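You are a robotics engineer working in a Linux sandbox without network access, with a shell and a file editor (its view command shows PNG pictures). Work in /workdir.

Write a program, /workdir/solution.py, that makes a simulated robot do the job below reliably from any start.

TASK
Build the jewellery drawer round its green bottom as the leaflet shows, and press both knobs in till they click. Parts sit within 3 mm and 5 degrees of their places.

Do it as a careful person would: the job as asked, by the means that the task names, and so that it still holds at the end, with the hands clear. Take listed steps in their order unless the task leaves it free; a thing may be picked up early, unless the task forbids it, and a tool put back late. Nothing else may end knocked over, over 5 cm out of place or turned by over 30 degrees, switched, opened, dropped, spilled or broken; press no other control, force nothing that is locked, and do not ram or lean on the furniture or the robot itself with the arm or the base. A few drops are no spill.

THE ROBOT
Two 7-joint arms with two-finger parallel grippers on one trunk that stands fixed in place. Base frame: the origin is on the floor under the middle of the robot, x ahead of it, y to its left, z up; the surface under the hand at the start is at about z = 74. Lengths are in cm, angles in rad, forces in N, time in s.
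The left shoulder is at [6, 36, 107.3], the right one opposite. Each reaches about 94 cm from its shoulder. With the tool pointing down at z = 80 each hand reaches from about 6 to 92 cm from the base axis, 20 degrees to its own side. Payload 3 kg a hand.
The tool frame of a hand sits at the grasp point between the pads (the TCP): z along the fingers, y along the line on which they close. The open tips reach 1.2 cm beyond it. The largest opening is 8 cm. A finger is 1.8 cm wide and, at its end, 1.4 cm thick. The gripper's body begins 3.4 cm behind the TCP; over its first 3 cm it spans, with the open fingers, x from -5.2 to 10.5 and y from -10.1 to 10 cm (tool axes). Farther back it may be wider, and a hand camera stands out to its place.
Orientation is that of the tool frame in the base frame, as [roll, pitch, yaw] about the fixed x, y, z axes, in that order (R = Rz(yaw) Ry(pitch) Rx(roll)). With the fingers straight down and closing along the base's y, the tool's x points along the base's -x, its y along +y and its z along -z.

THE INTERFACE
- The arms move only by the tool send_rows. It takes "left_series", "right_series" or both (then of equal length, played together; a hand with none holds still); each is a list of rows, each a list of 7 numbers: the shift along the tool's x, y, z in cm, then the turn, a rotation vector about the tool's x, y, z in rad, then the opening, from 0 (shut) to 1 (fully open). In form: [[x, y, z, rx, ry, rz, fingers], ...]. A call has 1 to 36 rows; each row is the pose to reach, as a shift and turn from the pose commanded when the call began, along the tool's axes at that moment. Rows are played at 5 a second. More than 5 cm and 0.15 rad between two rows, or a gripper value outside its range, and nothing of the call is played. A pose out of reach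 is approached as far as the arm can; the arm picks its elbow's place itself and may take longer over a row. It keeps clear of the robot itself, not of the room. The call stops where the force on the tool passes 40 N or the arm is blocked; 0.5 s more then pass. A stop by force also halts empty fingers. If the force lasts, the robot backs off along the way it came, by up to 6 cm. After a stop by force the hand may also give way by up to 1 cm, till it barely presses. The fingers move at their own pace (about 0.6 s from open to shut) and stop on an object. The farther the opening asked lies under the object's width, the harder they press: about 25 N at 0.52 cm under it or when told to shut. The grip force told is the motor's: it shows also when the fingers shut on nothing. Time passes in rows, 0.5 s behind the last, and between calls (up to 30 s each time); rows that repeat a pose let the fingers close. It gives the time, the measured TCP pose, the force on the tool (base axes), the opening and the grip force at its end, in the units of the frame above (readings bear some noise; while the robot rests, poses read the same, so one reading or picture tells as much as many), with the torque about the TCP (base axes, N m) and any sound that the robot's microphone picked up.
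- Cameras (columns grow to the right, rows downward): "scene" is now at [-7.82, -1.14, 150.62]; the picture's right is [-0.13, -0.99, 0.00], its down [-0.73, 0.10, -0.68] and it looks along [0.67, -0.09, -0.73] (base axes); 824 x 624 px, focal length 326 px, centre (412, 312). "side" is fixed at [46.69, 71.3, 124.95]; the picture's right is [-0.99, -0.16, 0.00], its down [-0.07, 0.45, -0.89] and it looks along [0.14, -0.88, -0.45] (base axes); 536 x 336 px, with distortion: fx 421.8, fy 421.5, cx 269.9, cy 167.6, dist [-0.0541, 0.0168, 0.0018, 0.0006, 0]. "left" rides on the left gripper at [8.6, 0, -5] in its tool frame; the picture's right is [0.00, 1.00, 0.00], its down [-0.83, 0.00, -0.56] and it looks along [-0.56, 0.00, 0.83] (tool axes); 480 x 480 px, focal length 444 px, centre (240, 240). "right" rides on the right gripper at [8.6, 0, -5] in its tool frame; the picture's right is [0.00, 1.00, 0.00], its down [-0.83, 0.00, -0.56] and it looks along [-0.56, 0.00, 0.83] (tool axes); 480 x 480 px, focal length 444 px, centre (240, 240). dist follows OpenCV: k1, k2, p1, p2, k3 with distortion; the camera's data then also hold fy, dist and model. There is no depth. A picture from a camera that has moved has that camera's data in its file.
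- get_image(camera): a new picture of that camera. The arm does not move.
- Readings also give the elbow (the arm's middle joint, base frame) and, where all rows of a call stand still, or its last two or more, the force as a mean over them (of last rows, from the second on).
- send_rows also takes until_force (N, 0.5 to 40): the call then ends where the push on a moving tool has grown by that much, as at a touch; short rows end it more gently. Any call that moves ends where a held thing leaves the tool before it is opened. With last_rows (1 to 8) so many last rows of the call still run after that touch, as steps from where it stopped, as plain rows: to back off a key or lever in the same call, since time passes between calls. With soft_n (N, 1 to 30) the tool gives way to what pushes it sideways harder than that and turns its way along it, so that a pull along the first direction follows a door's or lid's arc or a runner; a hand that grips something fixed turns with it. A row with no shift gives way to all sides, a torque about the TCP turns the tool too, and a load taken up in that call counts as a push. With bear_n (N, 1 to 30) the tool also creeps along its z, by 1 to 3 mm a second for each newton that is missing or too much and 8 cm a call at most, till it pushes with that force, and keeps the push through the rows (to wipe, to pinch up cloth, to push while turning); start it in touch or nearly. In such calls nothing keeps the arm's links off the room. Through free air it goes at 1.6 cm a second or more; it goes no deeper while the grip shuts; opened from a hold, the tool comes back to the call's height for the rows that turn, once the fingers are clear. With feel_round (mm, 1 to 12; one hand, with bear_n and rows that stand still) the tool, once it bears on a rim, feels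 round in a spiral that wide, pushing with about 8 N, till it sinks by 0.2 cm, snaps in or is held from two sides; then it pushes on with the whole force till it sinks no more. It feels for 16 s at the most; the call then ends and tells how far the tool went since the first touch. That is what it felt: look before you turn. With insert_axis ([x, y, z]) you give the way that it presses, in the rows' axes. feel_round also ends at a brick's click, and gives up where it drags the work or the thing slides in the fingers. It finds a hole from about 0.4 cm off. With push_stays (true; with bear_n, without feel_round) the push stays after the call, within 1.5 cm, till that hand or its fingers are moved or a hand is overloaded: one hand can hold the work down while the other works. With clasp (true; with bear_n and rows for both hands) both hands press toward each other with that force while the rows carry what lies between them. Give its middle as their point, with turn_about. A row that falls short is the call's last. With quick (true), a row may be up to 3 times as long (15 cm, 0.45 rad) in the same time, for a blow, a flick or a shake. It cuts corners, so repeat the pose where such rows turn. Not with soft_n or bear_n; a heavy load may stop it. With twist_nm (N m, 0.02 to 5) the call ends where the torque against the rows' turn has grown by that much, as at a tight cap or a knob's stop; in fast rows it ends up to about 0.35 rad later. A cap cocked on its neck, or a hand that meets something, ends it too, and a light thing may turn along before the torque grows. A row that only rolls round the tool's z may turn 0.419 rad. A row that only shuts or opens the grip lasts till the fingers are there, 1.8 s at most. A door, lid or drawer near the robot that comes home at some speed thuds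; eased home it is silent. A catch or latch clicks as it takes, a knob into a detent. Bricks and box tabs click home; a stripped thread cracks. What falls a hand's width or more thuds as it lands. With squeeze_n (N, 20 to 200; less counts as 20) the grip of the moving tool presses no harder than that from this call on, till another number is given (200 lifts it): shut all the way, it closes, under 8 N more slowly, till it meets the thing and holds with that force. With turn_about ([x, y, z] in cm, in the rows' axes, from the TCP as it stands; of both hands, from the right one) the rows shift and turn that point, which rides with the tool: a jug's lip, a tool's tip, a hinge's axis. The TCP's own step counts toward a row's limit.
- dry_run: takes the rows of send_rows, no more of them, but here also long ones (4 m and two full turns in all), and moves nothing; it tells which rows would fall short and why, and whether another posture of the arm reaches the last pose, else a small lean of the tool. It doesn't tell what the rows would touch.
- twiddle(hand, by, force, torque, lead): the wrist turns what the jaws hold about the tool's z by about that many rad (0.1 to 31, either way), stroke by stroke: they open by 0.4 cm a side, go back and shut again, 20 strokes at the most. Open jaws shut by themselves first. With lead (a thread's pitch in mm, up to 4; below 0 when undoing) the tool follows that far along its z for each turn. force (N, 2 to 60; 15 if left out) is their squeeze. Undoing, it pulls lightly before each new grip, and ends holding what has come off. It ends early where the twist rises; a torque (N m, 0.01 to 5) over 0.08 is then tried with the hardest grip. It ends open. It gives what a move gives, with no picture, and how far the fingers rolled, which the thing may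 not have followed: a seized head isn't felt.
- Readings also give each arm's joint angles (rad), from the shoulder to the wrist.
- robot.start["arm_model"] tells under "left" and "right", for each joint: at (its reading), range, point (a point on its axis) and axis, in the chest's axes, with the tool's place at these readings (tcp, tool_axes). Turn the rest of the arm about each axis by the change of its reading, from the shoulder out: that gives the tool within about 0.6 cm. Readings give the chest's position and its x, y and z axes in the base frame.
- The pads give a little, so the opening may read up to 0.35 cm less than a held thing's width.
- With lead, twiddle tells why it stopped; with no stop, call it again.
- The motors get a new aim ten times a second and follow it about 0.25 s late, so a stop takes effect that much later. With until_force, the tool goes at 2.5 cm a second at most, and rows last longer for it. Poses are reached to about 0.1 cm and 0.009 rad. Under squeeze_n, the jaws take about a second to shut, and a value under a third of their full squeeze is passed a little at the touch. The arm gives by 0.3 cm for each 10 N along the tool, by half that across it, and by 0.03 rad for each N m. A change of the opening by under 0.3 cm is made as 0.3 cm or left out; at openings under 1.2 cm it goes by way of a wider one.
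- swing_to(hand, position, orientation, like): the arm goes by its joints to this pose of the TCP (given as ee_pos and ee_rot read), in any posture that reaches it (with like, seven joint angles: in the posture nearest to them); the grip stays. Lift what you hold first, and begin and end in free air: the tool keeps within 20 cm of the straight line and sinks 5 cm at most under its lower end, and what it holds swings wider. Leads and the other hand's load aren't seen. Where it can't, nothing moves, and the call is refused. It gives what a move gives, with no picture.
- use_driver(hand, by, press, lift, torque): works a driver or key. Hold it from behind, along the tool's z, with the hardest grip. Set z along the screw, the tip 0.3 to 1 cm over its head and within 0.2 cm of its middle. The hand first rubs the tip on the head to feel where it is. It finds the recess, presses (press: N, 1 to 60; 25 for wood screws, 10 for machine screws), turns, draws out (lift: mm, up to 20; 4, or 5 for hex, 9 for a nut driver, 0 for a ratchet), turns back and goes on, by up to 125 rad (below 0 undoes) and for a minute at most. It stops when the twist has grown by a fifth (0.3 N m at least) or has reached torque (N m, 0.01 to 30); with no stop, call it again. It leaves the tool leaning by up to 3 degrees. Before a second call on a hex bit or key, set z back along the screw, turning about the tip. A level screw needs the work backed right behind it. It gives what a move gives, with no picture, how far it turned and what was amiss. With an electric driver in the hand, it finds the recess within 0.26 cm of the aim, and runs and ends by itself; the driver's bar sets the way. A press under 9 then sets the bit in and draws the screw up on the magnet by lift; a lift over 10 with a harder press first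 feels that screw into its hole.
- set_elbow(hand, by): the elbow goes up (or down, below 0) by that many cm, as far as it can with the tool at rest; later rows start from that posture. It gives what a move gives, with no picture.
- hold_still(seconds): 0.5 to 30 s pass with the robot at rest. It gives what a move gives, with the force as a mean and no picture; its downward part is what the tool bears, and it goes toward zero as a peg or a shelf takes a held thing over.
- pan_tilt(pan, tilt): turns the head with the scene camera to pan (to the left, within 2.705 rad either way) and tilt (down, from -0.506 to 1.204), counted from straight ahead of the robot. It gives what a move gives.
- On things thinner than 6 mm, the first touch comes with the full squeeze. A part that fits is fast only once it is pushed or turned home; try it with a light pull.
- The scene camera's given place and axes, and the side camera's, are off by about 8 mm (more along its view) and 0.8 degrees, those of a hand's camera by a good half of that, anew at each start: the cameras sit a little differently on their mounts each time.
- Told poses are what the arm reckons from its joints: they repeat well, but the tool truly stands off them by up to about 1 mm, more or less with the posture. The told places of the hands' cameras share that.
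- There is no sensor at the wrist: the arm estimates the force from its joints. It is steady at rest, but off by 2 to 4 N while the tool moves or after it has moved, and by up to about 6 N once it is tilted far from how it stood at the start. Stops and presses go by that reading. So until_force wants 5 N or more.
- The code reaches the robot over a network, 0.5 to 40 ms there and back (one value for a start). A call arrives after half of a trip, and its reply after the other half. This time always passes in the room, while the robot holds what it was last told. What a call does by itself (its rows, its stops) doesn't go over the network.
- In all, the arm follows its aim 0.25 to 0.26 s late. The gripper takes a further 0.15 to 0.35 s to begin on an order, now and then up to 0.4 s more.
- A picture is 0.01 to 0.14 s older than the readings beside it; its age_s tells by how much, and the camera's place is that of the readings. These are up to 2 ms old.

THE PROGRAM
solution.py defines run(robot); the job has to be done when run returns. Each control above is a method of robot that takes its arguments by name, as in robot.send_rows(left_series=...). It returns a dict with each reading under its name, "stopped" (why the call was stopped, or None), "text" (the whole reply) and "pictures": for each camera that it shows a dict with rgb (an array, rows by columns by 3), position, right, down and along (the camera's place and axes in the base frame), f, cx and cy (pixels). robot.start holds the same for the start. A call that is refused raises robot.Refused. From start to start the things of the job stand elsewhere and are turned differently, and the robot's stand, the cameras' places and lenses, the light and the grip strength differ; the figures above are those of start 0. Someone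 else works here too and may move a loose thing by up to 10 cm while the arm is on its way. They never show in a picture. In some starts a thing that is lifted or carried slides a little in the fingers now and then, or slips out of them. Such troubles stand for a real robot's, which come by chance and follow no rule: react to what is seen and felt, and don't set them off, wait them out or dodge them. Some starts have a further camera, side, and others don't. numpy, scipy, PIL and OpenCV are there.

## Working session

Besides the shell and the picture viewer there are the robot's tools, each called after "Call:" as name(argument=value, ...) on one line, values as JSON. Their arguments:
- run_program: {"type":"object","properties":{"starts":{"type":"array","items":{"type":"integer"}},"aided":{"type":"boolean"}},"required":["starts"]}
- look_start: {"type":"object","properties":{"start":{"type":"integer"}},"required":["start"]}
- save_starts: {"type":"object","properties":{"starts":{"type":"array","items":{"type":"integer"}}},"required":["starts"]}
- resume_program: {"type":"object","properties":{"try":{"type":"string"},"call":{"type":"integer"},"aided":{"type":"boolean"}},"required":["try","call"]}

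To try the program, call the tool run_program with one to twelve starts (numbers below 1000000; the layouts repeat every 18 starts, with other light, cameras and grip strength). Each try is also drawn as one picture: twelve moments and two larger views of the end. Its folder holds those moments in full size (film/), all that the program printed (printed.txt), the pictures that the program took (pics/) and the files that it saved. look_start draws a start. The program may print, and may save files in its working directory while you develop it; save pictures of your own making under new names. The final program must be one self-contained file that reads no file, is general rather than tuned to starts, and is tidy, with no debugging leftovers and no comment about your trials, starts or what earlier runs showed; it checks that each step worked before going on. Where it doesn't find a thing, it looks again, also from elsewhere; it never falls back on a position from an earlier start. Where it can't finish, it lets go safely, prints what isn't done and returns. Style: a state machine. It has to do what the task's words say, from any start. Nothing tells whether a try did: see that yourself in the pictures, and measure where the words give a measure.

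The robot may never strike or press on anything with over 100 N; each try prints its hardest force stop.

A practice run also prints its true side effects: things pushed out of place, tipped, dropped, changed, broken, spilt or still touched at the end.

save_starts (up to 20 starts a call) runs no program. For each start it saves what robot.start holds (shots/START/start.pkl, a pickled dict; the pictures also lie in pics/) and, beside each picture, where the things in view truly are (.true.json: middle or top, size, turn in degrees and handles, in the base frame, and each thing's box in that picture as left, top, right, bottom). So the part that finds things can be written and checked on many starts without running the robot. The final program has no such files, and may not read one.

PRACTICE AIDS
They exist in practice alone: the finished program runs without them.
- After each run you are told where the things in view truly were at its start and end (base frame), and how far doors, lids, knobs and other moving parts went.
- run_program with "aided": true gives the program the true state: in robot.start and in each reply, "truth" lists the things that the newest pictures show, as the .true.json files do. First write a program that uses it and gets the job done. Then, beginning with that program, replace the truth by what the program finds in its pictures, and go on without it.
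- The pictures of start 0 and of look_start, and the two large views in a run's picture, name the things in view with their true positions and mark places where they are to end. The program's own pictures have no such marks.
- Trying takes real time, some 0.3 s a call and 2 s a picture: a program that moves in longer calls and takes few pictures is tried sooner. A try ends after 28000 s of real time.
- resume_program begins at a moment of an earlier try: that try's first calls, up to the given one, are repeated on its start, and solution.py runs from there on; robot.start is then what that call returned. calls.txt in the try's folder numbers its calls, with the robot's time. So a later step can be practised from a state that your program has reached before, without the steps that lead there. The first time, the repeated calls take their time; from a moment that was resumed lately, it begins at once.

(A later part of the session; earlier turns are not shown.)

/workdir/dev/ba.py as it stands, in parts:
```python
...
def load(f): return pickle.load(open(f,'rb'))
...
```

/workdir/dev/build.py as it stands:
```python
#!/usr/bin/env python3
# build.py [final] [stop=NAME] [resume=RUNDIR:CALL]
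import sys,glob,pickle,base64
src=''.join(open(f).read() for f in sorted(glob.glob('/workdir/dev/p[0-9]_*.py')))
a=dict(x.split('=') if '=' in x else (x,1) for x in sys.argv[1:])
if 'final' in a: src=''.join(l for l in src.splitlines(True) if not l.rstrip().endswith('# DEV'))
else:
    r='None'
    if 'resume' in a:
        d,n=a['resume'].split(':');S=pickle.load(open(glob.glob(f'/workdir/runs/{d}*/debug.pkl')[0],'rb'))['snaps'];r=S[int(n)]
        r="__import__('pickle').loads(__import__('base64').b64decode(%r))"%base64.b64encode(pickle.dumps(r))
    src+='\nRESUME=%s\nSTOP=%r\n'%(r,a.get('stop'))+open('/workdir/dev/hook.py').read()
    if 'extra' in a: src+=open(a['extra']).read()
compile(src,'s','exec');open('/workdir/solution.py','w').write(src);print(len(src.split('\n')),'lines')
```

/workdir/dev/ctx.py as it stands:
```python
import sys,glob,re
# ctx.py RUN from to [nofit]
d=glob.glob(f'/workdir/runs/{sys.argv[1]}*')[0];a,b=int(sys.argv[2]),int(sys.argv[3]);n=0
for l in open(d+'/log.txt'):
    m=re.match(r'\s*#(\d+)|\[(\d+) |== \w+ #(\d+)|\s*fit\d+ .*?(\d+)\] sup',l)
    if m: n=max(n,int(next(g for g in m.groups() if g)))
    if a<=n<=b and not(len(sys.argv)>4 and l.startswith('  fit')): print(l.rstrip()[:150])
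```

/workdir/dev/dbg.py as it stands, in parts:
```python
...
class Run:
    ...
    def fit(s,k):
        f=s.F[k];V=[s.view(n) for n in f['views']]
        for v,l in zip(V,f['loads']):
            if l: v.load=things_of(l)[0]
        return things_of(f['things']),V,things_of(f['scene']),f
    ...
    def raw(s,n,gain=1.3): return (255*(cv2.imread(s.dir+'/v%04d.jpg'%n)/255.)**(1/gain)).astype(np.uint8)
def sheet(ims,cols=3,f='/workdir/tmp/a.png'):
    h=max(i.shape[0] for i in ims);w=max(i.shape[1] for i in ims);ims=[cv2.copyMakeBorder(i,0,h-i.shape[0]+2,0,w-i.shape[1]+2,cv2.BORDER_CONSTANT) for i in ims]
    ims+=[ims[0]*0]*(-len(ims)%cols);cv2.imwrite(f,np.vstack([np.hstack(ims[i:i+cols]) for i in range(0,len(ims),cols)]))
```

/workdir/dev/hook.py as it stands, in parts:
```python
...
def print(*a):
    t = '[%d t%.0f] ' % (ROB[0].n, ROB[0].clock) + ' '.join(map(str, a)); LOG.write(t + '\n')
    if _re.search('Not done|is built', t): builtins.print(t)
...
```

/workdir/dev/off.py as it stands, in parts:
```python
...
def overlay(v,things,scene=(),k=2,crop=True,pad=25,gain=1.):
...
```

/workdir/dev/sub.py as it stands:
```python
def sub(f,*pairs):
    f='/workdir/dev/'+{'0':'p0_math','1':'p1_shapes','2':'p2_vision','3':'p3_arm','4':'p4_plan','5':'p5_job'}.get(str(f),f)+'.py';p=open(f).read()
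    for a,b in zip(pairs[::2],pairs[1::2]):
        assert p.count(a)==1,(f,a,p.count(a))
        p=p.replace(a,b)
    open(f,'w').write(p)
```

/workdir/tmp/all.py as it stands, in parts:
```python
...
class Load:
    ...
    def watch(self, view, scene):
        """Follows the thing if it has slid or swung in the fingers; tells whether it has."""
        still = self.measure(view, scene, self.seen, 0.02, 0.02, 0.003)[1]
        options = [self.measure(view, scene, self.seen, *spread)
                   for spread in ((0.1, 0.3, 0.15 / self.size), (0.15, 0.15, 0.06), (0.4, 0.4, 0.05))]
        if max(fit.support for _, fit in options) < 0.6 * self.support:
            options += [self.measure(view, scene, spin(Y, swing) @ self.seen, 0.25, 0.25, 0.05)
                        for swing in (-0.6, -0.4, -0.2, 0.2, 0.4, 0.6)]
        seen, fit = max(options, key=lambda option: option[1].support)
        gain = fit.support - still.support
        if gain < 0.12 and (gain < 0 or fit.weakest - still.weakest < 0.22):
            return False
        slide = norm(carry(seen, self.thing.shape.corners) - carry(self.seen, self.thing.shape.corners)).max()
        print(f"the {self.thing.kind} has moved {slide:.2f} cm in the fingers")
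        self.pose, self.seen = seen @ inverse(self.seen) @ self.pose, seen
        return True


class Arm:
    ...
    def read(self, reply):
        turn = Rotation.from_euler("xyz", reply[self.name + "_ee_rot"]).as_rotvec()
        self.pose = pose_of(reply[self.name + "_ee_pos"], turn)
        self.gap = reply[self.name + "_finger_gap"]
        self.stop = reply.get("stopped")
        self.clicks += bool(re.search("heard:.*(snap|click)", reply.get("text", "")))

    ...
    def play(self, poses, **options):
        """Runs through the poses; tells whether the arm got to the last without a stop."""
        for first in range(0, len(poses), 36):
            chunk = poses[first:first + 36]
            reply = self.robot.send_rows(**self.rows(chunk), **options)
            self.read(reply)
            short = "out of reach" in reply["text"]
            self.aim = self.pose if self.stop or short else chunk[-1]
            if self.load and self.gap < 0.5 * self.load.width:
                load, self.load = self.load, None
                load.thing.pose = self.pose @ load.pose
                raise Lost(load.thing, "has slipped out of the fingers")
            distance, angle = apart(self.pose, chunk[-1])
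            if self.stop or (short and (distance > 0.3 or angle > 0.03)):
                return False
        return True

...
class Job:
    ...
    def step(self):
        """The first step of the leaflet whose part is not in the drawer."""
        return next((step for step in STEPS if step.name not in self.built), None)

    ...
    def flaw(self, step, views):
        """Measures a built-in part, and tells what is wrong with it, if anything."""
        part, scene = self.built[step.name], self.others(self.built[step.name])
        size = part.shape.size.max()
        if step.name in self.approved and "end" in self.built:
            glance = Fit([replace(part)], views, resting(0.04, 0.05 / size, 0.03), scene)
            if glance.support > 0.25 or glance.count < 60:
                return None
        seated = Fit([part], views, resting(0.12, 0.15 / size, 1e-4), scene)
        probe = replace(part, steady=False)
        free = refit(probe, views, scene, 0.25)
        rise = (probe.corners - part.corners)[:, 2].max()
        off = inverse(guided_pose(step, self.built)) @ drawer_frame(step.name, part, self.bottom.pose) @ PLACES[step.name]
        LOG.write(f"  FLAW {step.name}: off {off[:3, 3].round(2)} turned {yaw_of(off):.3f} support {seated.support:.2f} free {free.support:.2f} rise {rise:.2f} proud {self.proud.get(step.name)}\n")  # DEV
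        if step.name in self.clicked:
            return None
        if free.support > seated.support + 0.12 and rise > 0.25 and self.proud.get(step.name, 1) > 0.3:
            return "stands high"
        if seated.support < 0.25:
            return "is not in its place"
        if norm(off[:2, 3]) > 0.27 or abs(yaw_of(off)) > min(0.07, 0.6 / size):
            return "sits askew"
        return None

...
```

```bash
cd /workdir && cat > tmp/e.py <<'E'
import sys;sys.path.insert(0,'/workdir/dev')
from sub import sub
sub(3,'''        seen, fit = max(options, key=lambda option: option[1].support)
        gain = fit.support - still.support
        if gain < 0.12 and (gain < 0 or fit.weakest - still.weakest < 0.22):
''','''        seen, fit = max(options, key=lambda option: option[1].support * (option[1].weakest > 0.25))
        gain = fit.support - still.support
        if fit.weakest <= 0.25 or gain < (0.12 if fit.weakest - still.weakest < 0.22 else 0):
''','''            if self.load and self.gap < 0.5 * self.load.width:
''','''            if self.load and (self.gap < 0.5 * self.load.width or "left the tool" in (self.stop or "")):
''')
sub(5,'''        size = part.shape.size.max()
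        if step.name in self.approved and "end" in self.built:
''','''        size = part.shape.size.max()
        if step.kind.endswith("divider") and "front cover" in self.built:
            return None
        if step.name in self.approved and "end" in self.built:
''')
E
python3 tmp/e.py && python3 dev/build.py
```

```text
2291 lines
```

Call:
run_program(starts=[37,38,39,40,41,43,44,45], aided=true)

```text
start 37: the program ran to its end; ended at 1042 s after 811 calls; force stops 0; side effects: none; picture: runs/018_start37/film.png
truly, at the start (base frame, cm): lined drawer bottom middle [66.5, 5.4, 74.2], turned -92.0 degrees; drawer face middle [56.8, 4.8, 76.5], turned -91.0 degrees; drawer end middle [46.2, 8.0, 76.8], turned -90.0 degrees; drawer side middle [68.3, 29.5, 76.8], turned -90.0 degrees; short divider middle [68.3, 38.0, 75.6], turned -90.0 degrees; drawer side middle [68.3, 25.0, 76.8], turned -90.0 degrees; short divider middle [68.3, 33.8, 75.6], turned -90.0 degrees; long divider middle [55.8, 32.5, 75.6], turned -90.0 degrees; ring roll middle [45.0, -23.2, 75.4], turned -21.0 degrees; ring roll middle [75.1, -28.3, 75.4], turned -154.0 degrees; ring roll middle [48.9, -28.4, 75.4], turned 4.0 degrees; watch pillow middle [71.4, -21.6, 75.8], turned -86.0 degrees; small cover middle [49.6, -15.4, 74.5], turned 0.0 degrees; drawer pull middle [43.8, 39.8, 76.1], turned 144.0 degrees; small cover middle [69.7, -11.7, 74.5], turned -70.0 degrees; drawer pull middle [63.4, 19.1, 76.1], turned -154.0 degrees
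truly, at the end (base frame, cm): lined drawer bottom middle [65.5, 0.2, 74.2], turned -92.0 degrees; drawer face middle [58.9, 0.5, 76.5], turned -92.0 degrees; drawer end middle [72.1, 0.1, 76.5], turned -92.0 degrees; drawer side middle [66.7, 10.0, 76.5], turned -92.0 degrees; short divider middle [65.6, -2.9, 75.7], turned -92.0 degrees; drawer side middle [66.0, -9.6, 76.5], turned -92.0 degrees; short divider middle [65.8, 3.5, 75.7], turned -92.0 degrees; long divider middle [65.7, 0.3, 75.7], turned -92.0 degrees; ring roll middle [62.8, 6.8, 75.9], turned -92.0 degrees; ring roll middle [64.6, 6.8, 75.9], turned -92.0 degrees; ring roll middle [60.9, 6.9, 75.9], turned 88.0 degrees; watch pillow middle [62.3, -6.1, 76.3], turned -92.0 degrees; small cover middle [62.6, 0.4, 76.9], turned 88.0 degrees; drawer pull middle [57.3, -5.3, 76.9], turned -92.0 degrees; small cover middle [68.8, 0.3, 76.9], turned 88.0 degrees; drawer pull middle [57.7, 6.3, 76.9], turned -92.0 degrees
[811 t1042] The drawer is built and both knobs have clicked.

start 38: the program ran to its end; ended at 536 s after 417 calls; force stops 0; side effects: none; picture: runs/018_start38/film.png
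truly, at the start (base frame, cm): lined drawer bottom middle [76.5, -1.7, 74.2], turned -92.0 degrees; drawer face middle [60.9, 0.3, 76.5], turned -87.0 degrees; drawer end middle [56.2, -2.0, 76.8], turned -90.0 degrees; drawer side middle [78.3, 19.5, 76.8], turned -90.0 degrees; short divider middle [78.3, 28.0, 75.6], turned -90.0 degrees; drawer side middle [78.3, 15.0, 76.8], turned -90.0 degrees; short divider middle [78.3, 23.8, 75.6], turned -90.0 degrees; long divider middle [65.8, 22.5, 75.6], turned -90.0 degrees; ring roll middle [83.7, -16.5, 75.4], turned 81.0 degrees; ring roll middle [55.5, -22.8, 75.4], turned -129.0 degrees; ring roll middle [65.9, -15.4, 75.4], turned 70.0 degrees; watch pillow middle [86.4, -35.9, 75.8], turned -13.0 degrees; small cover middle [65.6, -25.5, 74.5], turned -165.0 degrees; drawer pull middle [56.3, 13.4, 76.1], turned -166.0 degrees; small cover middle [77.3, -39.5, 74.5], turned 12.0 degrees; drawer pull middle [53.0, -14.2, 76.1], turned 3.0 degrees
truly, at the end (base frame, cm): lined drawer bottom middle [70.1, -0.9, 74.2], turned -93.0 degrees; drawer face middle [63.3, -0.6, 76.5], turned -93.0 degrees; drawer end middle [76.5, -1.2, 76.5], turned -93.0 degrees; drawer side middle [71.3, 8.9, 76.5], turned -92.0 degrees; short divider middle [78.3, 28.0, 75.6], turned -90.0 degrees; drawer side middle [70.3, -10.8, 76.5], turned -93.0 degrees; short divider middle [56.6, 23.6, 75.2], turned -46.0 degrees; long divider middle [70.1, -0.9, 75.7], turned -93.0 degrees; ring roll middle [83.7, -16.5, 75.4], turned 81.0 degrees; ring roll middle [55.5, -22.8, 75.4], turned -129.0 degrees; ring roll middle [65.9, -15.4, 75.4], turned 70.0 degrees; watch pillow middle [86.4, -35.9, 75.8], turned -13.0 degrees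; small cover middle [65.6, -25.5, 74.5], turned -165.0 degrees; drawer pull middle [56.3, 13.4, 76.1], turned -166.0 degrees; small cover middle [77.3, -39.5, 74.5], turned 12.0 degrees; drawer pull middle [53.0, -14.2, 76.1], turned 3.0 degrees
[417 t536] Not done: left divider, right divider, back roll, middle roll, front roll, pillow, front cover, back cover, front knob, back knob, left pull, right pull

start 39: the program ran to its end; ended at 1039 s after 791 calls; force stops 0; side effects: none; picture: runs/018_start39/film.png
truly, at the start (base frame, cm): lined drawer bottom middle [68.6, -4.4, 74.2], turned -86.0 degrees; drawer face middle [52.5, -5.4, 76.5], turned -88.0 degrees; drawer end middle [46.2, -7.0, 76.8], turned -90.0 degrees; drawer side middle [68.3, 14.5, 76.8], turned -90.0 degrees; short divider middle [68.3, 23.0, 75.6], turned -90.0 degrees; drawer side middle [68.3, 10.0, 76.8], turned -90.0 degrees; short divider middle [68.3, 18.8, 75.6], turned -90.0 degrees; long divider middle [55.8, 17.5, 75.6], turned -90.0 degrees; ring roll middle [69.8, -24.5, 75.4], turned 39.0 degrees; ring roll middle [71.9, -37.9, 75.4], turned -56.0 degrees; ring roll middle [68.5, -31.2, 75.4], turned -21.0 degrees; watch pillow middle [54.7, -39.1, 75.8], turned 51.0 degrees; small cover middle [51.9, -25.2, 74.5], turned -18.0 degrees; drawer pull middle [51.2, 16.1, 76.1], turned 120.0 degrees; small cover middle [45.5, -37.1, 74.5], turned -100.0 degrees; drawer pull middle [50.0, 11.2, 76.1], turned -20.0 degrees
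truly, at the end (base frame, cm): lined drawer bottom middle [66.7, -4.5, 74.2], turned -85.0 degrees; drawer face middle [60.1, -5.0, 76.5], turned -85.0 degrees; drawer end middle [73.2, -3.8, 76.5], turned -85.0 degrees; drawer side middle [66.8, 5.4, 76.5], turned -85.0 degrees; short divider middle [67.1, -7.6, 75.7], turned -85.0 degrees; drawer side middle [68.4, -14.1, 76.5], turned -85.0 degrees; short divider middle [66.6, -1.2, 75.7], turned -85.0 degrees; long divider middle [66.9, -4.4, 75.7], turned -85.0 degrees; ring roll middle [65.0, 1.9, 75.9], turned 95.0 degrees; ring roll middle [61.3, 1.6, 75.9], turned -85.0 degrees; ring roll middle [63.1, 1.7, 75.9], turned -85.0 degrees; watch pillow middle [64.2, -11.1, 76.3], turned 95.0 degrees; small cover middle [63.7, -4.6, 76.9], turned -85.0 degrees; drawer pull middle [59.2, -10.9, 76.9], turned -85.0 degrees; small cover middle [69.9, -4.1, 76.9], turned -85.0 degrees; drawer pull middle [58.3, 0.7, 76.9], turned -85.0 degrees
[791 t1039] The drawer is built and both knobs have clicked.

start 40: the program ran to its end; ended at 1918 s after 1511 calls; force stops 0; side effects: none; picture: runs/018_start40/film.png
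truly, at the start (base frame, cm): lined drawer bottom middle [63.1, 5.0, 74.2], turned 91.0 degrees; drawer face middle [46.1, 13.1, 76.5], turned -91.0 degrees; drawer end middle [41.2, 3.0, 76.8], turned -90.0 degrees; drawer side middle [63.3, 24.5, 76.8], turned -90.0 degrees; short divider middle [63.3, 33.0, 75.6], turned -90.0 degrees; drawer side middle [63.3, 20.0, 76.8], turned -90.0 degrees; short divider middle [63.3, 28.8, 75.6], turned -90.0 degrees; long divider middle [50.8, 27.5, 75.6], turned -90.0 degrees; ring roll middle [55.7, -13.9, 75.4], turned 16.0 degrees; ring roll middle [47.9, -7.1, 75.4], turned 25.0 degrees; ring roll middle [76.0, -24.9, 75.4], turned 27.0 degrees; watch pillow middle [64.9, -32.6, 75.8], turned -132.0 degrees; small cover middle [46.3, -17.0, 74.5], turned -76.0 degrees; drawer pull middle [53.3, 30.4, 76.1], turned 4.0 degrees; small cover middle [66.6, -18.4, 74.5], turned 138.0 degrees; drawer pull middle [52.2, -1.9, 76.1], turned 90.0 degrees
truly, at the end (base frame, cm): lined drawer bottom middle [61.4, 4.7, 74.2], turned 88.0 degrees; drawer face middle [54.5, 4.9, 76.5], turned -92.0 degrees; drawer end middle [67.7, 4.5, 76.5], turned -92.0 degrees; drawer side middle [62.4, 14.5, 76.5], turned -91.0 degrees; short divider middle [61.3, 1.5, 75.7], turned -92.0 degrees; drawer side middle [61.7, -5.2, 76.5], turned -92.0 degrees; short divider middle [61.5, 7.9, 75.7], turned -92.0 degrees; long divider middle [61.4, 4.7, 75.7], turned -92.0 degrees; ring roll middle [58.5, 11.2, 75.9], turned 88.0 degrees; ring roll middle [60.3, 11.2, 75.9], turned 88.0 degrees; ring roll middle [56.6, 11.3, 75.9], turned 88.0 degrees; watch pillow middle [58.1, -1.7, 76.3], turned -92.0 degrees; small cover middle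 [64.5, 4.6, 76.9], turned -92.0 degrees; drawer pull middle [53.3, 30.4, 76.1], turned 4.0 degrees; small cover middle [58.2, 4.8, 76.9], turned 88.0 degrees; drawer pull middle [62.7, -11.5, 76.1], turned 90.0 degrees
[1511 t1918] Not done: back knob, left pull, right pull

start 41: the program ran to its end; ended at 500 s after 345 calls; force stops 0; side effects: none; picture: runs/018_start41/film.png
truly, at the start (base frame, cm): lined drawer bottom middle [62.8, 1.0, 74.2], turned -93.0 degrees; drawer face middle [46.7, 6.0, 76.5], turned -84.0 degrees; drawer end middle [41.2, 3.0, 76.8], turned -90.0 degrees; drawer side middle [63.3, 24.5, 76.8], turned -90.0 degrees; short divider middle [63.3, 33.0, 75.6], turned -90.0 degrees; drawer side middle [63.3, 20.0, 76.8], turned -90.0 degrees; short divider middle [63.3, 28.8, 75.6], turned -90.0 degrees; long divider middle [50.8, 27.5, 75.6], turned -90.0 degrees; ring roll middle [41.8, -17.0, 75.4], turned 124.0 degrees; ring roll middle [63.2, -18.2, 75.4], turned -94.0 degrees; ring roll middle [71.0, -20.8, 75.4], turned -2.0 degrees; watch pillow middle [65.0, -34.1, 75.8], turned -21.0 degrees; small cover middle [52.4, -16.3, 74.5], turned 113.0 degrees; drawer pull middle [44.9, 23.5, 76.1], turned -129.0 degrees; small cover middle [40.4, -27.3, 74.5], turned 92.0 degrees; drawer pull middle [67.7, 15.0, 76.1], turned 33.0 degrees
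truly, at the end (base frame, cm): lined drawer bottom middle [54.0, 6.3, 74.2], turned -92.0 degrees; drawer face middle [46.4, 6.0, 76.5], turned -86.0 degrees; drawer end middle [41.2, 3.0, 76.8], turned -90.0 degrees; drawer side middle [63.3, 24.5, 76.8], turned -90.0 degrees; short divider middle [63.3, 33.0, 75.6], turned -90.0 degrees; drawer side middle [63.3, 20.0, 76.8], turned -90.0 degrees; short divider middle [63.3, 28.8, 75.6], turned -90.0 degrees; long divider middle [50.8, 27.5, 75.6], turned -90.0 degrees; ring roll middle [41.8, -17.0, 75.4], turned 124.0 degrees; ring roll middle [63.2, -18.2, 75.4], turned -94.0 degrees; ring roll middle [71.0, -20.8, 75.4], turned -2.0 degrees; watch pillow middle [65.0, -34.1, 75.8], turned -21.0 degrees; small cover middle [52.4, -16.3, 74.5], turned 113.0 degrees; drawer pull middle [44.9, 23.5, 76.1], turned -129.0 degrees; small cover middle [40.4, -27.3, 74.5], turned 92.0 degrees; drawer pull middle [67.7, 15.0, 76.1], turned 33.0 degrees
[345 t500] Not done: face, left side, right side, end, long divider, left divider, right divider, back roll, middle roll, front roll, pillow, front cover, back cover, front knob, back knob, left pull, right pull

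start 43: the program ran to its end; ended at 1659 s after 1363 calls; force stops 0; side effects: none; picture: runs/018_start43/film.png
truly, at the start (base frame, cm): lined drawer bottom middle [64.7, -10.7, 74.2], turned -84.0 degrees; drawer face middle [47.6, -12.0, 76.5], turned -90.0 degrees; drawer end middle [41.2, -12.0, 76.8], turned -90.0 degrees; drawer side middle [63.3, 9.5, 76.8], turned -90.0 degrees; short divider middle [63.3, 18.0, 75.6], turned -90.0 degrees; drawer side middle [63.3, 5.0, 76.8], turned -90.0 degrees; short divider middle [63.3, 13.8, 75.6], turned -90.0 degrees; long divider middle [50.8, 12.5, 75.6], turned -90.0 degrees; ring roll middle [52.8, -1.7, 75.4], turned -126.0 degrees; ring roll middle [63.3, -31.8, 75.4], turned -106.0 degrees; ring roll middle [58.4, -25.8, 75.4], turned -4.0 degrees; watch pillow middle [84.5, -33.4, 75.8], turned 160.0 degrees; small cover middle [44.1, -35.1, 74.5], turned -166.0 degrees; drawer pull middle [76.7, 21.0, 76.1], turned -50.0 degrees; small cover middle [44.9, -45.1, 74.5], turned 21.0 degrees; drawer pull middle [62.9, 24.2, 76.1], turned 175.0 degrees
truly, at the end (base frame, cm): lined drawer bottom middle [60.9, -10.0, 74.2], turned -83.0 degrees; drawer face middle [54.3, -10.7, 76.5], turned -83.0 degrees; drawer end middle [67.3, -9.2, 76.5], turned -83.0 degrees; drawer side middle [60.4, -0.1, 76.5], turned -83.0 degrees; short divider middle [61.4, -13.2, 75.7], turned -84.0 degrees; drawer side middle [62.8, -19.6, 76.5], turned -83.0 degrees; short divider middle [60.6, -6.8, 75.7], turned -84.0 degrees; long divider middle [60.9, -10.0, 75.7], turned -83.0 degrees; ring roll middle [56.7, -4.3, 78.5], turned -83.0 degrees; ring roll middle [57.2, -3.9, 75.9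], turned -83.0 degrees; ring roll middle [59.0, -3.7, 75.9], turned -83.0 degrees; watch pillow middle [84.5, -33.4, 75.8], turned 160.0 degrees; small cover middle [44.1, -35.1, 74.5], turned -166.0 degrees; drawer pull middle [76.7, 21.0, 76.1], turned -50.0 degrees; small cover middle [44.9, -45.1, 74.5], turned 21.0 degrees; drawer pull middle [62.9, 24.2, 76.1], turned 175.0 degrees
[1363 t1659] Not done: middle roll, front roll, pillow, front cover, back cover, front knob, back knob, left pull, right pull

start 44: the program ran to its end; ended at 1212 s after 921 calls; force stops 0; side effects: none; picture: runs/018_start44/film.png
truly, at the start (base frame, cm): lined drawer bottom middle [72.0, -1.2, 74.2], turned -114.0 degrees; drawer face middle [59.3, -3.3, 76.5], turned -90.0 degrees; drawer end middle [51.2, -2.0, 76.8], turned -90.0 degrees; drawer side middle [73.3, 19.5, 76.8], turned -90.0 degrees; short divider middle [73.3, 28.0, 75.6], turned -90.0 degrees; drawer side middle [73.3, 15.0, 76.8], turned -90.0 degrees; short divider middle [73.3, 23.8, 75.6], turned -90.0 degrees; long divider middle [60.8, 22.5, 75.6], turned -90.0 degrees; ring roll middle [70.0, -17.4, 75.4], turned -127.0 degrees; ring roll middle [77.3, -19.9, 75.4], turned 154.0 degrees; ring roll middle [76.5, -31.9, 75.4], turned 62.0 degrees; watch pillow middle [86.9, -33.4, 75.8], turned -129.0 degrees; small cover middle [54.3, -24.1, 74.5], turned -133.0 degrees; drawer pull middle [57.3, 14.8, 76.1], turned -53.0 degrees; small cover middle [55.4, -33.7, 74.5], turned 87.0 degrees; drawer pull middle [49.9, 11.7, 76.1], turned -129.0 degrees
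truly, at the end (base frame, cm): lined drawer bottom middle [67.2, -1.5, 74.2], turned -92.0 degrees; drawer face middle [60.5, -1.2, 76.5], turned -92.0 degrees; drawer end middle [73.7, -1.6, 76.5], turned -92.0 degrees; drawer side middle [68.4, 8.4, 76.5], turned -92.0 degrees; short divider middle [67.2, -4.6, 75.7], turned -92.0 degrees; drawer side middle [67.6, -11.3, 76.5], turned -92.0 degrees; short divider middle [67.5, 1.8, 75.7], turned -92.0 degrees; long divider middle [67.3, -1.4, 75.7], turned -92.0 degrees; ring roll middle [66.3, 5.1, 75.9], turned -92.0 degrees; ring roll middle [64.5, 5.2, 75.9], turned 88.0 degrees; ring roll middle [62.6, 5.2, 75.9], turned 88.0 degrees; watch pillow middle [63.8, -7.7, 76.3], turned -92.0 degrees; small cover middle [64.2, -1.2, 76.9], turned -92.0 degrees; drawer pull middle [59.4, 4.7, 76.9], turned -92.0 degrees; small cover middle [70.5, -1.4, 76.9], turned 88.0 degrees; drawer pull middle [58.9, -6.9, 76.9], turned -92.0 degrees
[921 t1212] The drawer is built and both knobs have clicked.

start 45: the program ran to its end; ended at 1767 s after 1755 calls; force stops 0; side effects: none; picture: runs/018_start45/film.png
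truly, at the start (base frame, cm): lined drawer bottom middle [55.0, -12.6, 74.2], turned -97.0 degrees; drawer face middle [42.6, -8.4, 76.5], turned -87.0 degrees; drawer end middle [36.2, -12.0, 76.8], turned -90.0 degrees; drawer side middle [58.3, 9.5, 76.8], turned -90.0 degrees; short divider middle [58.3, 18.0, 75.6], turned -90.0 degrees; drawer side middle [58.3, 5.0, 76.8], turned -90.0 degrees; short divider middle [58.3, 13.8, 75.6], turned -90.0 degrees; long divider middle [45.8, 12.5, 75.6], turned -90.0 degrees; ring roll middle [41.1, -48.9, 75.4], turned 80.0 degrees; ring roll middle [41.1, -27.6, 75.4], turned -56.0 degrees; ring roll middle [57.3, -34.2, 75.4], turned -145.0 degrees; watch pillow middle [73.1, -37.2, 75.8], turned 163.0 degrees; small cover middle [34.9, -36.3, 74.5], turned 83.0 degrees; drawer pull middle [52.2, 23.2, 76.1], turned -111.0 degrees; small cover middle [43.5, -40.4, 74.5], turned -91.0 degrees; drawer pull middle [36.8, 11.0, 76.1], turned -125.0 degrees
truly, at the end (base frame, cm): lined drawer bottom middle [55.3, -12.4, 74.2], turned -96.0 degrees; drawer face middle [48.6, -11.7, 76.5], turned -96.0 degrees; drawer end middle [61.7, -13.2, 76.5], turned -97.0 degrees; drawer side middle [57.2, -2.7, 76.5], turned -96.0 degrees; short divider middle [55.0, -15.6, 75.7], turned -97.0 degrees; drawer side middle [54.9, -22.2, 76.5], turned -97.0 degrees; long divider middle [55.3, -12.4, 75.7], turned -97.0 degrees; ring roll middle [51.1, -5.5, 75.9], turned 83.0 degrees; ring roll middle [54.8, -5.9, 75.9], turned -97.0 degrees; ring roll middle [52.9, -5.6, 75.9], turned -97.0 degrees; watch pillow middle [51.5, -18.3, 76.3], turned 83.0 degrees; small cover middle [58.4, -12.8, 76.9], turned 84.0 degrees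; drawer pull middle [52.2, 23.2, 76.1], turned -111.0 degrees; small cover middle [52.3, -12.0, 76.9], turned -97.0 degrees; drawer pull middle [36.8, 11.0, 76.1], turned -125.0 degrees; ebony knob middle [42.0, -3.0, 74.7], turned -136.0 degrees
[1755 t1767] Not done: front knob, back knob, left pull, right pull
```

```bash
cd /workdir && python3 dev/score.py 018_start37 018_start38 018_start39 018_start41 018_start44 | cut -c1-150
```

```text
018_start37 15 parts seen, worst 0.29 small cover tilt 2 yaw 0 snaps 2
    [178 t249] the right side has moved 0.63 cm in the fingers
    [489 t613] the pillow has moved 0.20 cm in the fingers
    [489 t613] the pillow is caught 0.85 cm over its seat
    [811 t1042] The drawer is built and both knobs have clicked.
    [811 t1042] calls 811 cpu 69
018_start38 15 parts seen, worst 38.73 small cover tilt 22 yaw 84 snaps 0
    [294 t383] the short divider has moved 0.59 cm in the fingers
    [294 t383] the short divider is caught 3.11 cm over its seat
    [303 t392] the short divider has moved 0.29 cm in the fingers
    [303 t392] the short divider is caught 3.31 cm over its seat
    [319 t408] the short divider is caught 1.17 cm over its seat
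    [336 t426] the short divider is caught 1.17 cm over its seat
    [354 t445] the short divider is caught 1.15 cm over its seat
    [373 t465] the short divider is caught 1.18 cm over its seat
    [374 t468] lower: the short divider does not go in
    [378 t475] set_down: something is in the way of the short divider
    [382 t482] set_down: something is in the way of the short divider
    [386 t488] set_down: something is in the way of the short divider
    [390 t494] set_down: something is in the way of the short divider
    [394 t500] set_down: something is in the way of the short divider
    [398 t506] set_down: something is in the way of the short divider
    [402 t512] set_down: something is in the way of the short divider
    [406 t518] set_down: something is in the way of the short divider
    [410 t524] set_down: something is in the way of the short divider
    [414 t530] set_down: something is in the way of the short divider
    [417 t536] release: the short divider has been let go
    [417 t536] Not done: left divider, right divider, back roll, middle roll, front roll, pillow, front cover, back cover, front knob, back knob, left
    [417 t536] calls 417 cpu 49
018_start39 15 parts seen, worst 0.27 drawer side tilt 2 yaw 0 snaps 2
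    [503 t645] the pillow has moved 0.17 cm in the fingers
    [593 t759] the knob has moved 0.32 cm in the fingers
    [791 t1039] The drawer is built and both knobs have clicked.
    [791 t1039] calls 791 cpu 70
    FLIP x 4
018_start41 15 parts seen, worst 38.08 ring roll tilt 0 yaw 90 snaps 0
    [84 t142] slide_bottom: the bottom is not where it was
    [102 t158] found the bottom at [54.   6.3 74.3]
    [108 t163] plan: the hands find no way to move the next part
    [160 t243] plan: the hands find no way to move the next part
    [166 t250] plan: the hands find no way to move the next part
    [218 t322] plan: the hands find no way to move the next part
    [224 t330] plan: the hands find no way to move the next part
    [276 t403] plan: the hands find no way to move the next part
    [282 t411] plan: the hands find no way to move the next part
    [334 t485] plan: the hands find no way to move the next part
    [345 t500] Not done: face, left side, right side, end, long divider, left divider, right divider, back roll, middle roll, front roll, pillow, fron
    [345 t500] calls 345 cpu 87
    FLIP x 28
018_start44 15 parts seen, worst 0.29 small cover tilt 2 yaw 0 snaps 2
      FLAW right divider: off [-0.    0.03  0.  ] turned -0.004 support 0.75 free 0.95 rise -0.00 proud None
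    [405 t528] the roll is caught 2.40 cm over its seat
    [417 t542] the roll is caught 2.47 cm over its seat
    [426 t552] the roll is caught 2.25 cm over its seat
    [503 t648] the roll has moved 0.14 cm in the fingers
    [539 t694] the pillow has moved 0.14 cm in the fingers
    [663 t860] pick: the knob is not where it was
    [690 t889] found the knob at [ 68.1 -33.8  75.9]
    [921 t1212] The drawer is built and both knobs have clicked.
    [921 t1212] calls 921 cpu 89
```

```bash
cd /workdir && python3 dev/score.py 018_start40 018_start43 018_start45 | cut -c1-130 | sed 's/ in the fingers//; s/ over its seat//' | awk '{k=$0; sub(/^ *\[[0-9]+ t[0-9]+\] /,"",k); gsub(/[-0-9.]+/,"",k); c[k]++; if(c[k]<=4) print}'
```

```text
018_start40 15 parts seen, worst 19.64 drawer pull tilt 0 yaw 84 snaps 1
    [105 t159] the face has moved 0.52 cm
    [112 t165] the face has moved 0.44 cm
    [112 t165] the face is caught 0.55 cm
      FLAW face: off [-0.01  0.13 -0.  ] turned 0.001 support 0.16 free 0.20 rise -0.21 proud None
    [134 t188] the face is not in its place
    [152 t207] found the face at [52.2  5.3 74.8]
    [391 t490] the short divider is caught 1.21 cm
    [457 t561] pick: the roll is not where it was
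    [475 t578] found the roll at [46.9 -8.2 75.4]
    [597 t727] the pillow has moved 0.28 cm
    [610 t742] the pillow has moved 0.62 cm
    [610 t742] the pillow is caught 1.02 cm
    [613 t746] the pillow has moved 0.58 cm
    [620 t756] the pillow has moved 0.59 cm
    [620 t756] the pillow is caught 1.02 cm
    [634 t774] the pillow is caught 1.02 cm
    [648 t792] the pillow is caught 1.09 cm
    [770 t942] approach: the place for the knob is not where it was
    [796 t980] pick: the knob is not where it was
    [816 t1002] found the knob at [ 53.1 -20.5  74.7]
    [915 t1141] the knob is caught 0.56 cm
    [923 t1148] the knob is caught 0.56 cm
    [956 t1185] approach: the place for the knob is not where it was
    [990 t1228] approach: the place for the knob is not where it was
    [1071 t1336] approach: the place for the knob is not where it was
    [1511 t1918] Not done: back knob, left pull, right pull
    [1511 t1918] calls 1511 cpu 105
018_start43 15 parts seen, worst 37.28 small cover tilt 0 yaw 82 snaps 0
    [51 t96] pick: the roll is not where it was
    [70 t112] found the roll at [54.6 -9.4 75.4]
      FLAW face: off [ 0.11 -0.18  0.  ] turned 0.003 support 0.67 free 0.70 rise 0.02 proud None
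    [210 t277] approach: the right side has slipped out of the fingers
    [228 t295] found the right side at [62.6  4.9 76.9]
    [288 t361] the end has moved 0.62 cm
      FLAW middle roll: off [-0.01 -0.29  0.  ] turned -0.008 support 0.74 free 0.75 rise 0.28 proud None
    [498 t605] the middle roll sits askew
    [516 t621] found the roll at [57.  -4.  75.9]
    [525 t648] pick: the roll is not, which have shut to 7.3 cm
    [553 t681] found the roll at [57.  -4.2 75.9]
    [614 t777] pick: the roll is not, which have shut to 7.4 cm
    [634 t795] found the roll at [42.   9.  75.3]
    [661 t834] the roll is caught 2.71 cm
    [673 t847] the roll is caught 2.71 cm
    [681 t856] the roll is caught 2.71 cm
    [692 t869] the roll is caught 2.70 cm
    [714 t894] lower: the roll does not go in
    [739 t909] let_go: the right arm did not get there: out of reach
    [828 t1013] lower: the roll does not go in
    [974 t1193] lower: the roll does not go in
    [1060 t1296] lower: the roll does not go in
    [1233 t1493] let_go: the right arm did not get there: out of reach
    [1363 t1659] release: the roll has been let go
    [1363 t1659] Not done: middle roll, front roll, pillow, front cover, back cover, front knob, back knob, left pull, right pull
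    [1363 t1659] calls 1363 cpu 120
    FLIP x 264
018_start45 15 parts seen, worst 29.32 drawer pull tilt 0 yaw 29 snaps 0
    [501 t631] pick: the cover is not free for the fingers
    [520 t651] found the cover at [ 44.6 -33.7  74.5]
    [607 t764] the knob has moved 0.78 cm
    [617 t777] pick: the knob is not where it was
    [727 t924] search: the knob is not in sight
    [822 t1042] search: no camera gets a view of the place
    [918 t1167] found the knob at [41.4 -9.2 74.4]
    [1755 t1767] Not done: front knob, back knob, left pull, right pull
    [1755 t1767] calls 1755 cpu 209
    FLIP x 344
```

```bash
cd /workdir && python3 dev/ctx.py 018_start38 270 320 | grep -v FLAW | cut -c1-115 | awk '/fit/{if(++k%4!=0 && $0~/short div/) next} {print}'
```

```text
  #271 t358 l n6  p[72.75  3.22 94.13] F[ 1. -1.  2.] gap7.97
  fit240 6 [270, 272] sup 0.73/0.67 n 2926 [ 0.   -0.1  -0.13] [-0.     0.    -0.002]
  fit241 face [270, 272] sup 0.70/0.62 n 725 [ 0.01 -0.01  0.  ] [-0.    -0.    -0.001]
  fit242 left side [270, 272] sup 0.78/0.67 n 390 [-0.    0.09 -0.01] [-0.     0.     0.013]
  fit243 right side [270, 272] sup 0.73/0.65 n 409 [-0.01 -0.04 -0.02] [ 0.    -0.    -0.001]
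  fit244 end [270, 272] sup 0.80/0.79 n 472 [-0.02  0.02  0.  ] [-0.  0. -0.]
  fit245 long divider [270, 272] sup 0.77/0.72 n 403 [ 0.02 -0.02 -0.  ] [-0.  0.  0.]
  fit246 long divider [270, 272] sup 0.78/0.73 n 404 [-0.01 -0.01 -0.04] [-0.001  0.008  0.   ]
  fit247 long divider [270, 272] sup 0.75/0.61 n 325 [-0.    0.    0.02] [0.001 0.004 0.   ]
  fit248 long divider [270, 272] sup 0.75/0.75 n 312 [-0.    0.    0.01] [-0.001  0.004  0.   ]
  fit249 long divider [270, 272] sup 0.78/0.73 n 405 [ 0.   -0.   -0.03] [-0.001 -0.008  0.   ]
== plan #272
== pick #273 ('short divider', 'left', 'left divider', 'lean 0.00', 'width 0.6 open 2.0', '')
  #274 t361 l n11  p[79.9  23.78 85.64] F[-1. -2.  1.] gap7.97
  #276 t363 l n8  p[80.23 23.81 79.82] F[ 0. -1.  2.] gap1.96
  fit251 short divider [275, 277] sup 0.58/0.39 n 185 [ 0.01 -0.   -0.01] [ 0. -0. -0.]
  #278 t364 l n3  p[80.26 23.82 78.89] F[-1. -1.  0.] gap1.96
  #279 t367 l n9 until=8 p[80.25 23.72 76.65] F[-2. -0.  1.] gap1.96
  #280 t369 l n6 squee=60 p[80.25 23.76 76.64] F[-0. -0.  1.] gap0.58
  #282 t370 l n4  p[80.25 23.79 77.91] F[-2. -1.  1.] gap0.58
== approach #282
  #283 t372 l n4  p[80.24 23.79 83.15] F[-1. -2.  2.] gap0.58
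  #284 t374 l n10  p[72.06  2.18 86.33] F[-1. -0.  1.] gap0.58
  fit255 short divider [285] sup 0.71/0.45 n 59 [-0.01 -0.01  0.  ] [ 0.001  0.001 -0.001]
  fit259 6 [285] sup 0.72/0.60 n 887 [-0.05  0.04 -0.08] [-0.  0. -0.]
== align #285
  #286 t376 l n8  p[72.02  2.22 82.25] F[-2. -1.  0.] gap0.58
  fit263 short divider [287] sup 0.74/0.55 n 60 [-0.09  0.    0.01] [ 0.001  0.016 -0.   ]
  fit264 6 [285, 287] sup 0.73/0.59 n 1453 [-0.   -0.01 -0.08] [-0.     0.    -0.001]
  #288 t378 l n2  p[72.04  2.23 81.72] F[-2. -1. -0.] gap0.58
  #289 t379 l n2  p[72.06  2.22 81.71] F[-1. -2.  1.] gap0.58
  #290 t380 l n2  p[72.04  2.23 81.71] F[-1. -2.  1.] gap0.58
== lower #290
  #291 t381 l n6 until=7 p[72.06  2.21 81.  ] F[-1. -2.  4.] gap0.58
  fit267 short divider [292] sup 0.72/0.44 n 54 [-0.08 -0.01  0.04] [ 0.002  0.04  -0.002]
  #293 t383 l n6 until=7 p[72.    2.22 80.13] F[ 0. -1.  4.] gap0.58
  fit271 short divider [294] sup 0.72/0.37 n 46 [-0.03 -0.   -0.01] [ 0.004  0.091 -0.001]
[294 t383] the short divider has moved 0.59 cm in the fingers
[294 t383] the short divider is caught 3.11 cm over its seat
  #295 t385 l n6  p[71.9   2.18 82.05] F[-0. -0.  1.] gap0.56
== align #295
  #296 t386 l n4  p[71.84  2.2  82.46] F[ 2. -1.  0.] gap0.56
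  fit275 short divider [297] sup 0.72/0.45 n 56 [-0.24  0.    0.17] [ 0.003  0.06  -0.001]
  fit277 6 [285, 297] sup 0.65/0.57 n 1408 [-0.02 -0.01 -0.1 ] [-0.  0.  0.]
  #298 t387 l n2  p[71.84  2.19 81.98] F[-1. -0.  0.] gap0.56
  #299 t388 l n2  p[71.95  2.22 81.95] F[-1.  1.  0.] gap0.56
== lower #299
  #300 t390 l n6 until=7 p[71.88  2.22 81.07] F[-1. -1.  1.] gap0.56
  fit279 short divider [301] sup 0.65/0.38 n 55 [0.   0.01 0.08] [ 0.001  0.004 -0.001]
  #302 t392 l n6 until=7 p[71.93  2.24 80.36] F[ 0. -2.  4.] gap0.56
  fit283 short divider [303] sup 0.67/0.32 n 46 [ 0.06 -0.   -0.13] [ 0.001  0.005 -0.001]
[303 t392] the short divider has moved 0.29 cm in the fingers
[303 t392] the short divider is caught 3.31 cm over its seat
  #304 t394 l n5  p[71.86  2.25 82.07] F[ 0. -1. -0.] gap0.56
== align #304
  #305 t395 l n3  p[71.79  2.09 82.5 ] F[-1. -1.  1.] gap0.56
  fit287 short divider [306] sup 0.66/0.31 n 60 [-0.14  0.01  0.18] [ 0.001  0.001 -0.   ]
  fit290 6 [285, 306] sup 0.70/0.62 n 1373 [ 0.    0.02 -0.1 ] [-0.     0.     0.001]
  #307 t396 l n2  p[71.81  2.1  81.91] F[ 1. -1.  1.] gap0.56
  #308 t397 l n2  p[71.86  2.13 81.96] F[-1. -1.  1.] gap0.56
== lower #308
  #309 t398 l n6 until=7 p[71.86  2.14 81.07] F[-1. -1.  0.] gap0.56
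  fit291 short divider [310] sup 0.69/0.40 n 56 [-0.    0.01  0.  ] [ 0.    -0.    -0.001]
  #311 t400 l n6 until=7 p[71.89  2.14 80.34] F[ 0. -0.  2.] gap0.58
  fit295 short divider [312] sup 0.71/0.38 n 49 [ 0.01  0.   -0.01] [ 0.     0.002 -0.001]
  #313 t402 l n6 until=7 p[71.84  2.14 79.44] F[0. 0. 4.] gap0.58
  fit299 short divider [314] sup 0.66/0.15 n 42 [-0.  0. -0.] [ 0.001  0.    -0.001]
  #315 t404 l n6 until=7 p[71.88  2.2  78.5 ] F[-2. -3.  5.] gap0.58
  fit303 short divider [316] sup 0.67/0.00 n 29 [-0.   -0.02 -0.  ] [ 0.001  0.    -0.002]
  #317 t406 l n6 until=7 p[71.88  2.16 78.22] F[-1. -0.  1.] gap0.58 stopped in row 5: TOUCH
  fit307 short divider [318] sup 0.61/0.00 n 27 [ 0.  0. -0.] [ 0.001  0.    -0.001]
  #319 t408 l n22 until=14 p[71.98  2.14 78.22] F[-2.  0.  2.] gap0.58 stopped in row 9: TOUCH
[319 t408] the short divider is caught 1.17 cm over its seat
  #320 t411 l n11  p[71.9   2.18 82.26] F[-2. -2.  0.] gap0.58
== align #320
```

```bash
cd /workdir && cat > tmp/v.py <<'E'
exec(open('/workdir/dev/dbg.py').read())
R=Run('018_start38')
def ov(k,i=-1):
    T,V,S,f=R.fit(k);return overlay(V[i],T,S,crop=False,k=1,gain=1.3)
sheet([ov(264),ov(264-1),R.raw(292),R.raw(294),R.raw(303),ov(307)])
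for n in (287,292,294,297,303,310,318):
    print(n,[(t['name'][:9],t['centre'],t['yaw'],t['tilt']) for t in R.V[n]['truth'] if 'divider' in t['name'] or t['name'] in('drawer face','drawer end')])
E
python3 tmp/v.py
```

```text
287 [('drawer fa', [63.3, -0.6, 76.5], -93.0, 0), ('drawer en', [76.5, -1.2, 76.5], -93.0, 0), ('short div', [78.3, 28.0, 75.6], -90.0, 0), ('short div', [70.1, 2.3, 81.1], -93.0, 0), ('long divi', [70.1, -0.9, 75.8], -93.0, 0)]
292 [('drawer fa', [63.3, -0.6, 76.5], -93.0, 0), ('drawer en', [76.5, -1.2, 76.5], -93.0, 0), ('short div', [78.3, 28.0, 75.6], -90.0, 0), ('short div', [70.0, 2.3, 80.0], -93.0, 2), ('long divi', [70.1, -0.9, 75.8], -93.0, 0)]
294 [('drawer fa', [63.3, -0.6, 76.5], -93.0, 1), ('drawer en', [76.4, -1.2, 76.5], -93.0, 0), ('short div', [78.3, 28.0, 75.6], -90.0, 0), ('short div', [70.0, 2.3, 79.4], -93.0, 9), ('long divi', [70.1, -0.9, 75.7], -93.0, 0)]
297 [('drawer fa', [63.3, -0.6, 76.5], -93.0, 1), ('drawer en', [76.4, -1.2, 76.5], -93.0, 0), ('short div', [78.3, 28.0, 75.6], -90.0, 0), ('short div', [69.9, 2.3, 81.5], -93.0, 3), ('long divi', [70.1, -0.9, 75.7], -93.0, 0)]
303 [('drawer fa', [63.3, -0.6, 76.5], -93.0, 1), ('drawer en', [76.4, -1.2, 76.5], -93.0, 0), ('short div', [78.3, 28.0, 75.6], -90.0, 0), ('short div', [69.9, 2.3, 79.5], -93.0, 7), ('long divi', [70.0, -0.9, 75.7], -93.0, 0)]
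310 [('drawer fa', [63.3, -0.6, 76.5], -93.0, 0), ('drawer en', [76.4, -1.2, 76.5], -93.0, 0), ('short div', [78.3, 28.0, 75.6], -90.0, 0), ('short div', [69.9, 2.2, 80.2], -93.0, 5), ('long divi', [70.0, -0.9, 75.7], -93.0, 0)]
318 [('drawer fa', [63.3, -0.6, 76.5], -93.0, 0), ('drawer en', [76.4, -1.2, 76.5], -93.0, 0), ('short div', [78.3, 28.0, 75.6], -90.0, 0), ('short div', [69.9, 2.3, 78.0], -93.0, 22), ('long divi', [70.1, -0.9, 75.7], -93.0, 0)]
```

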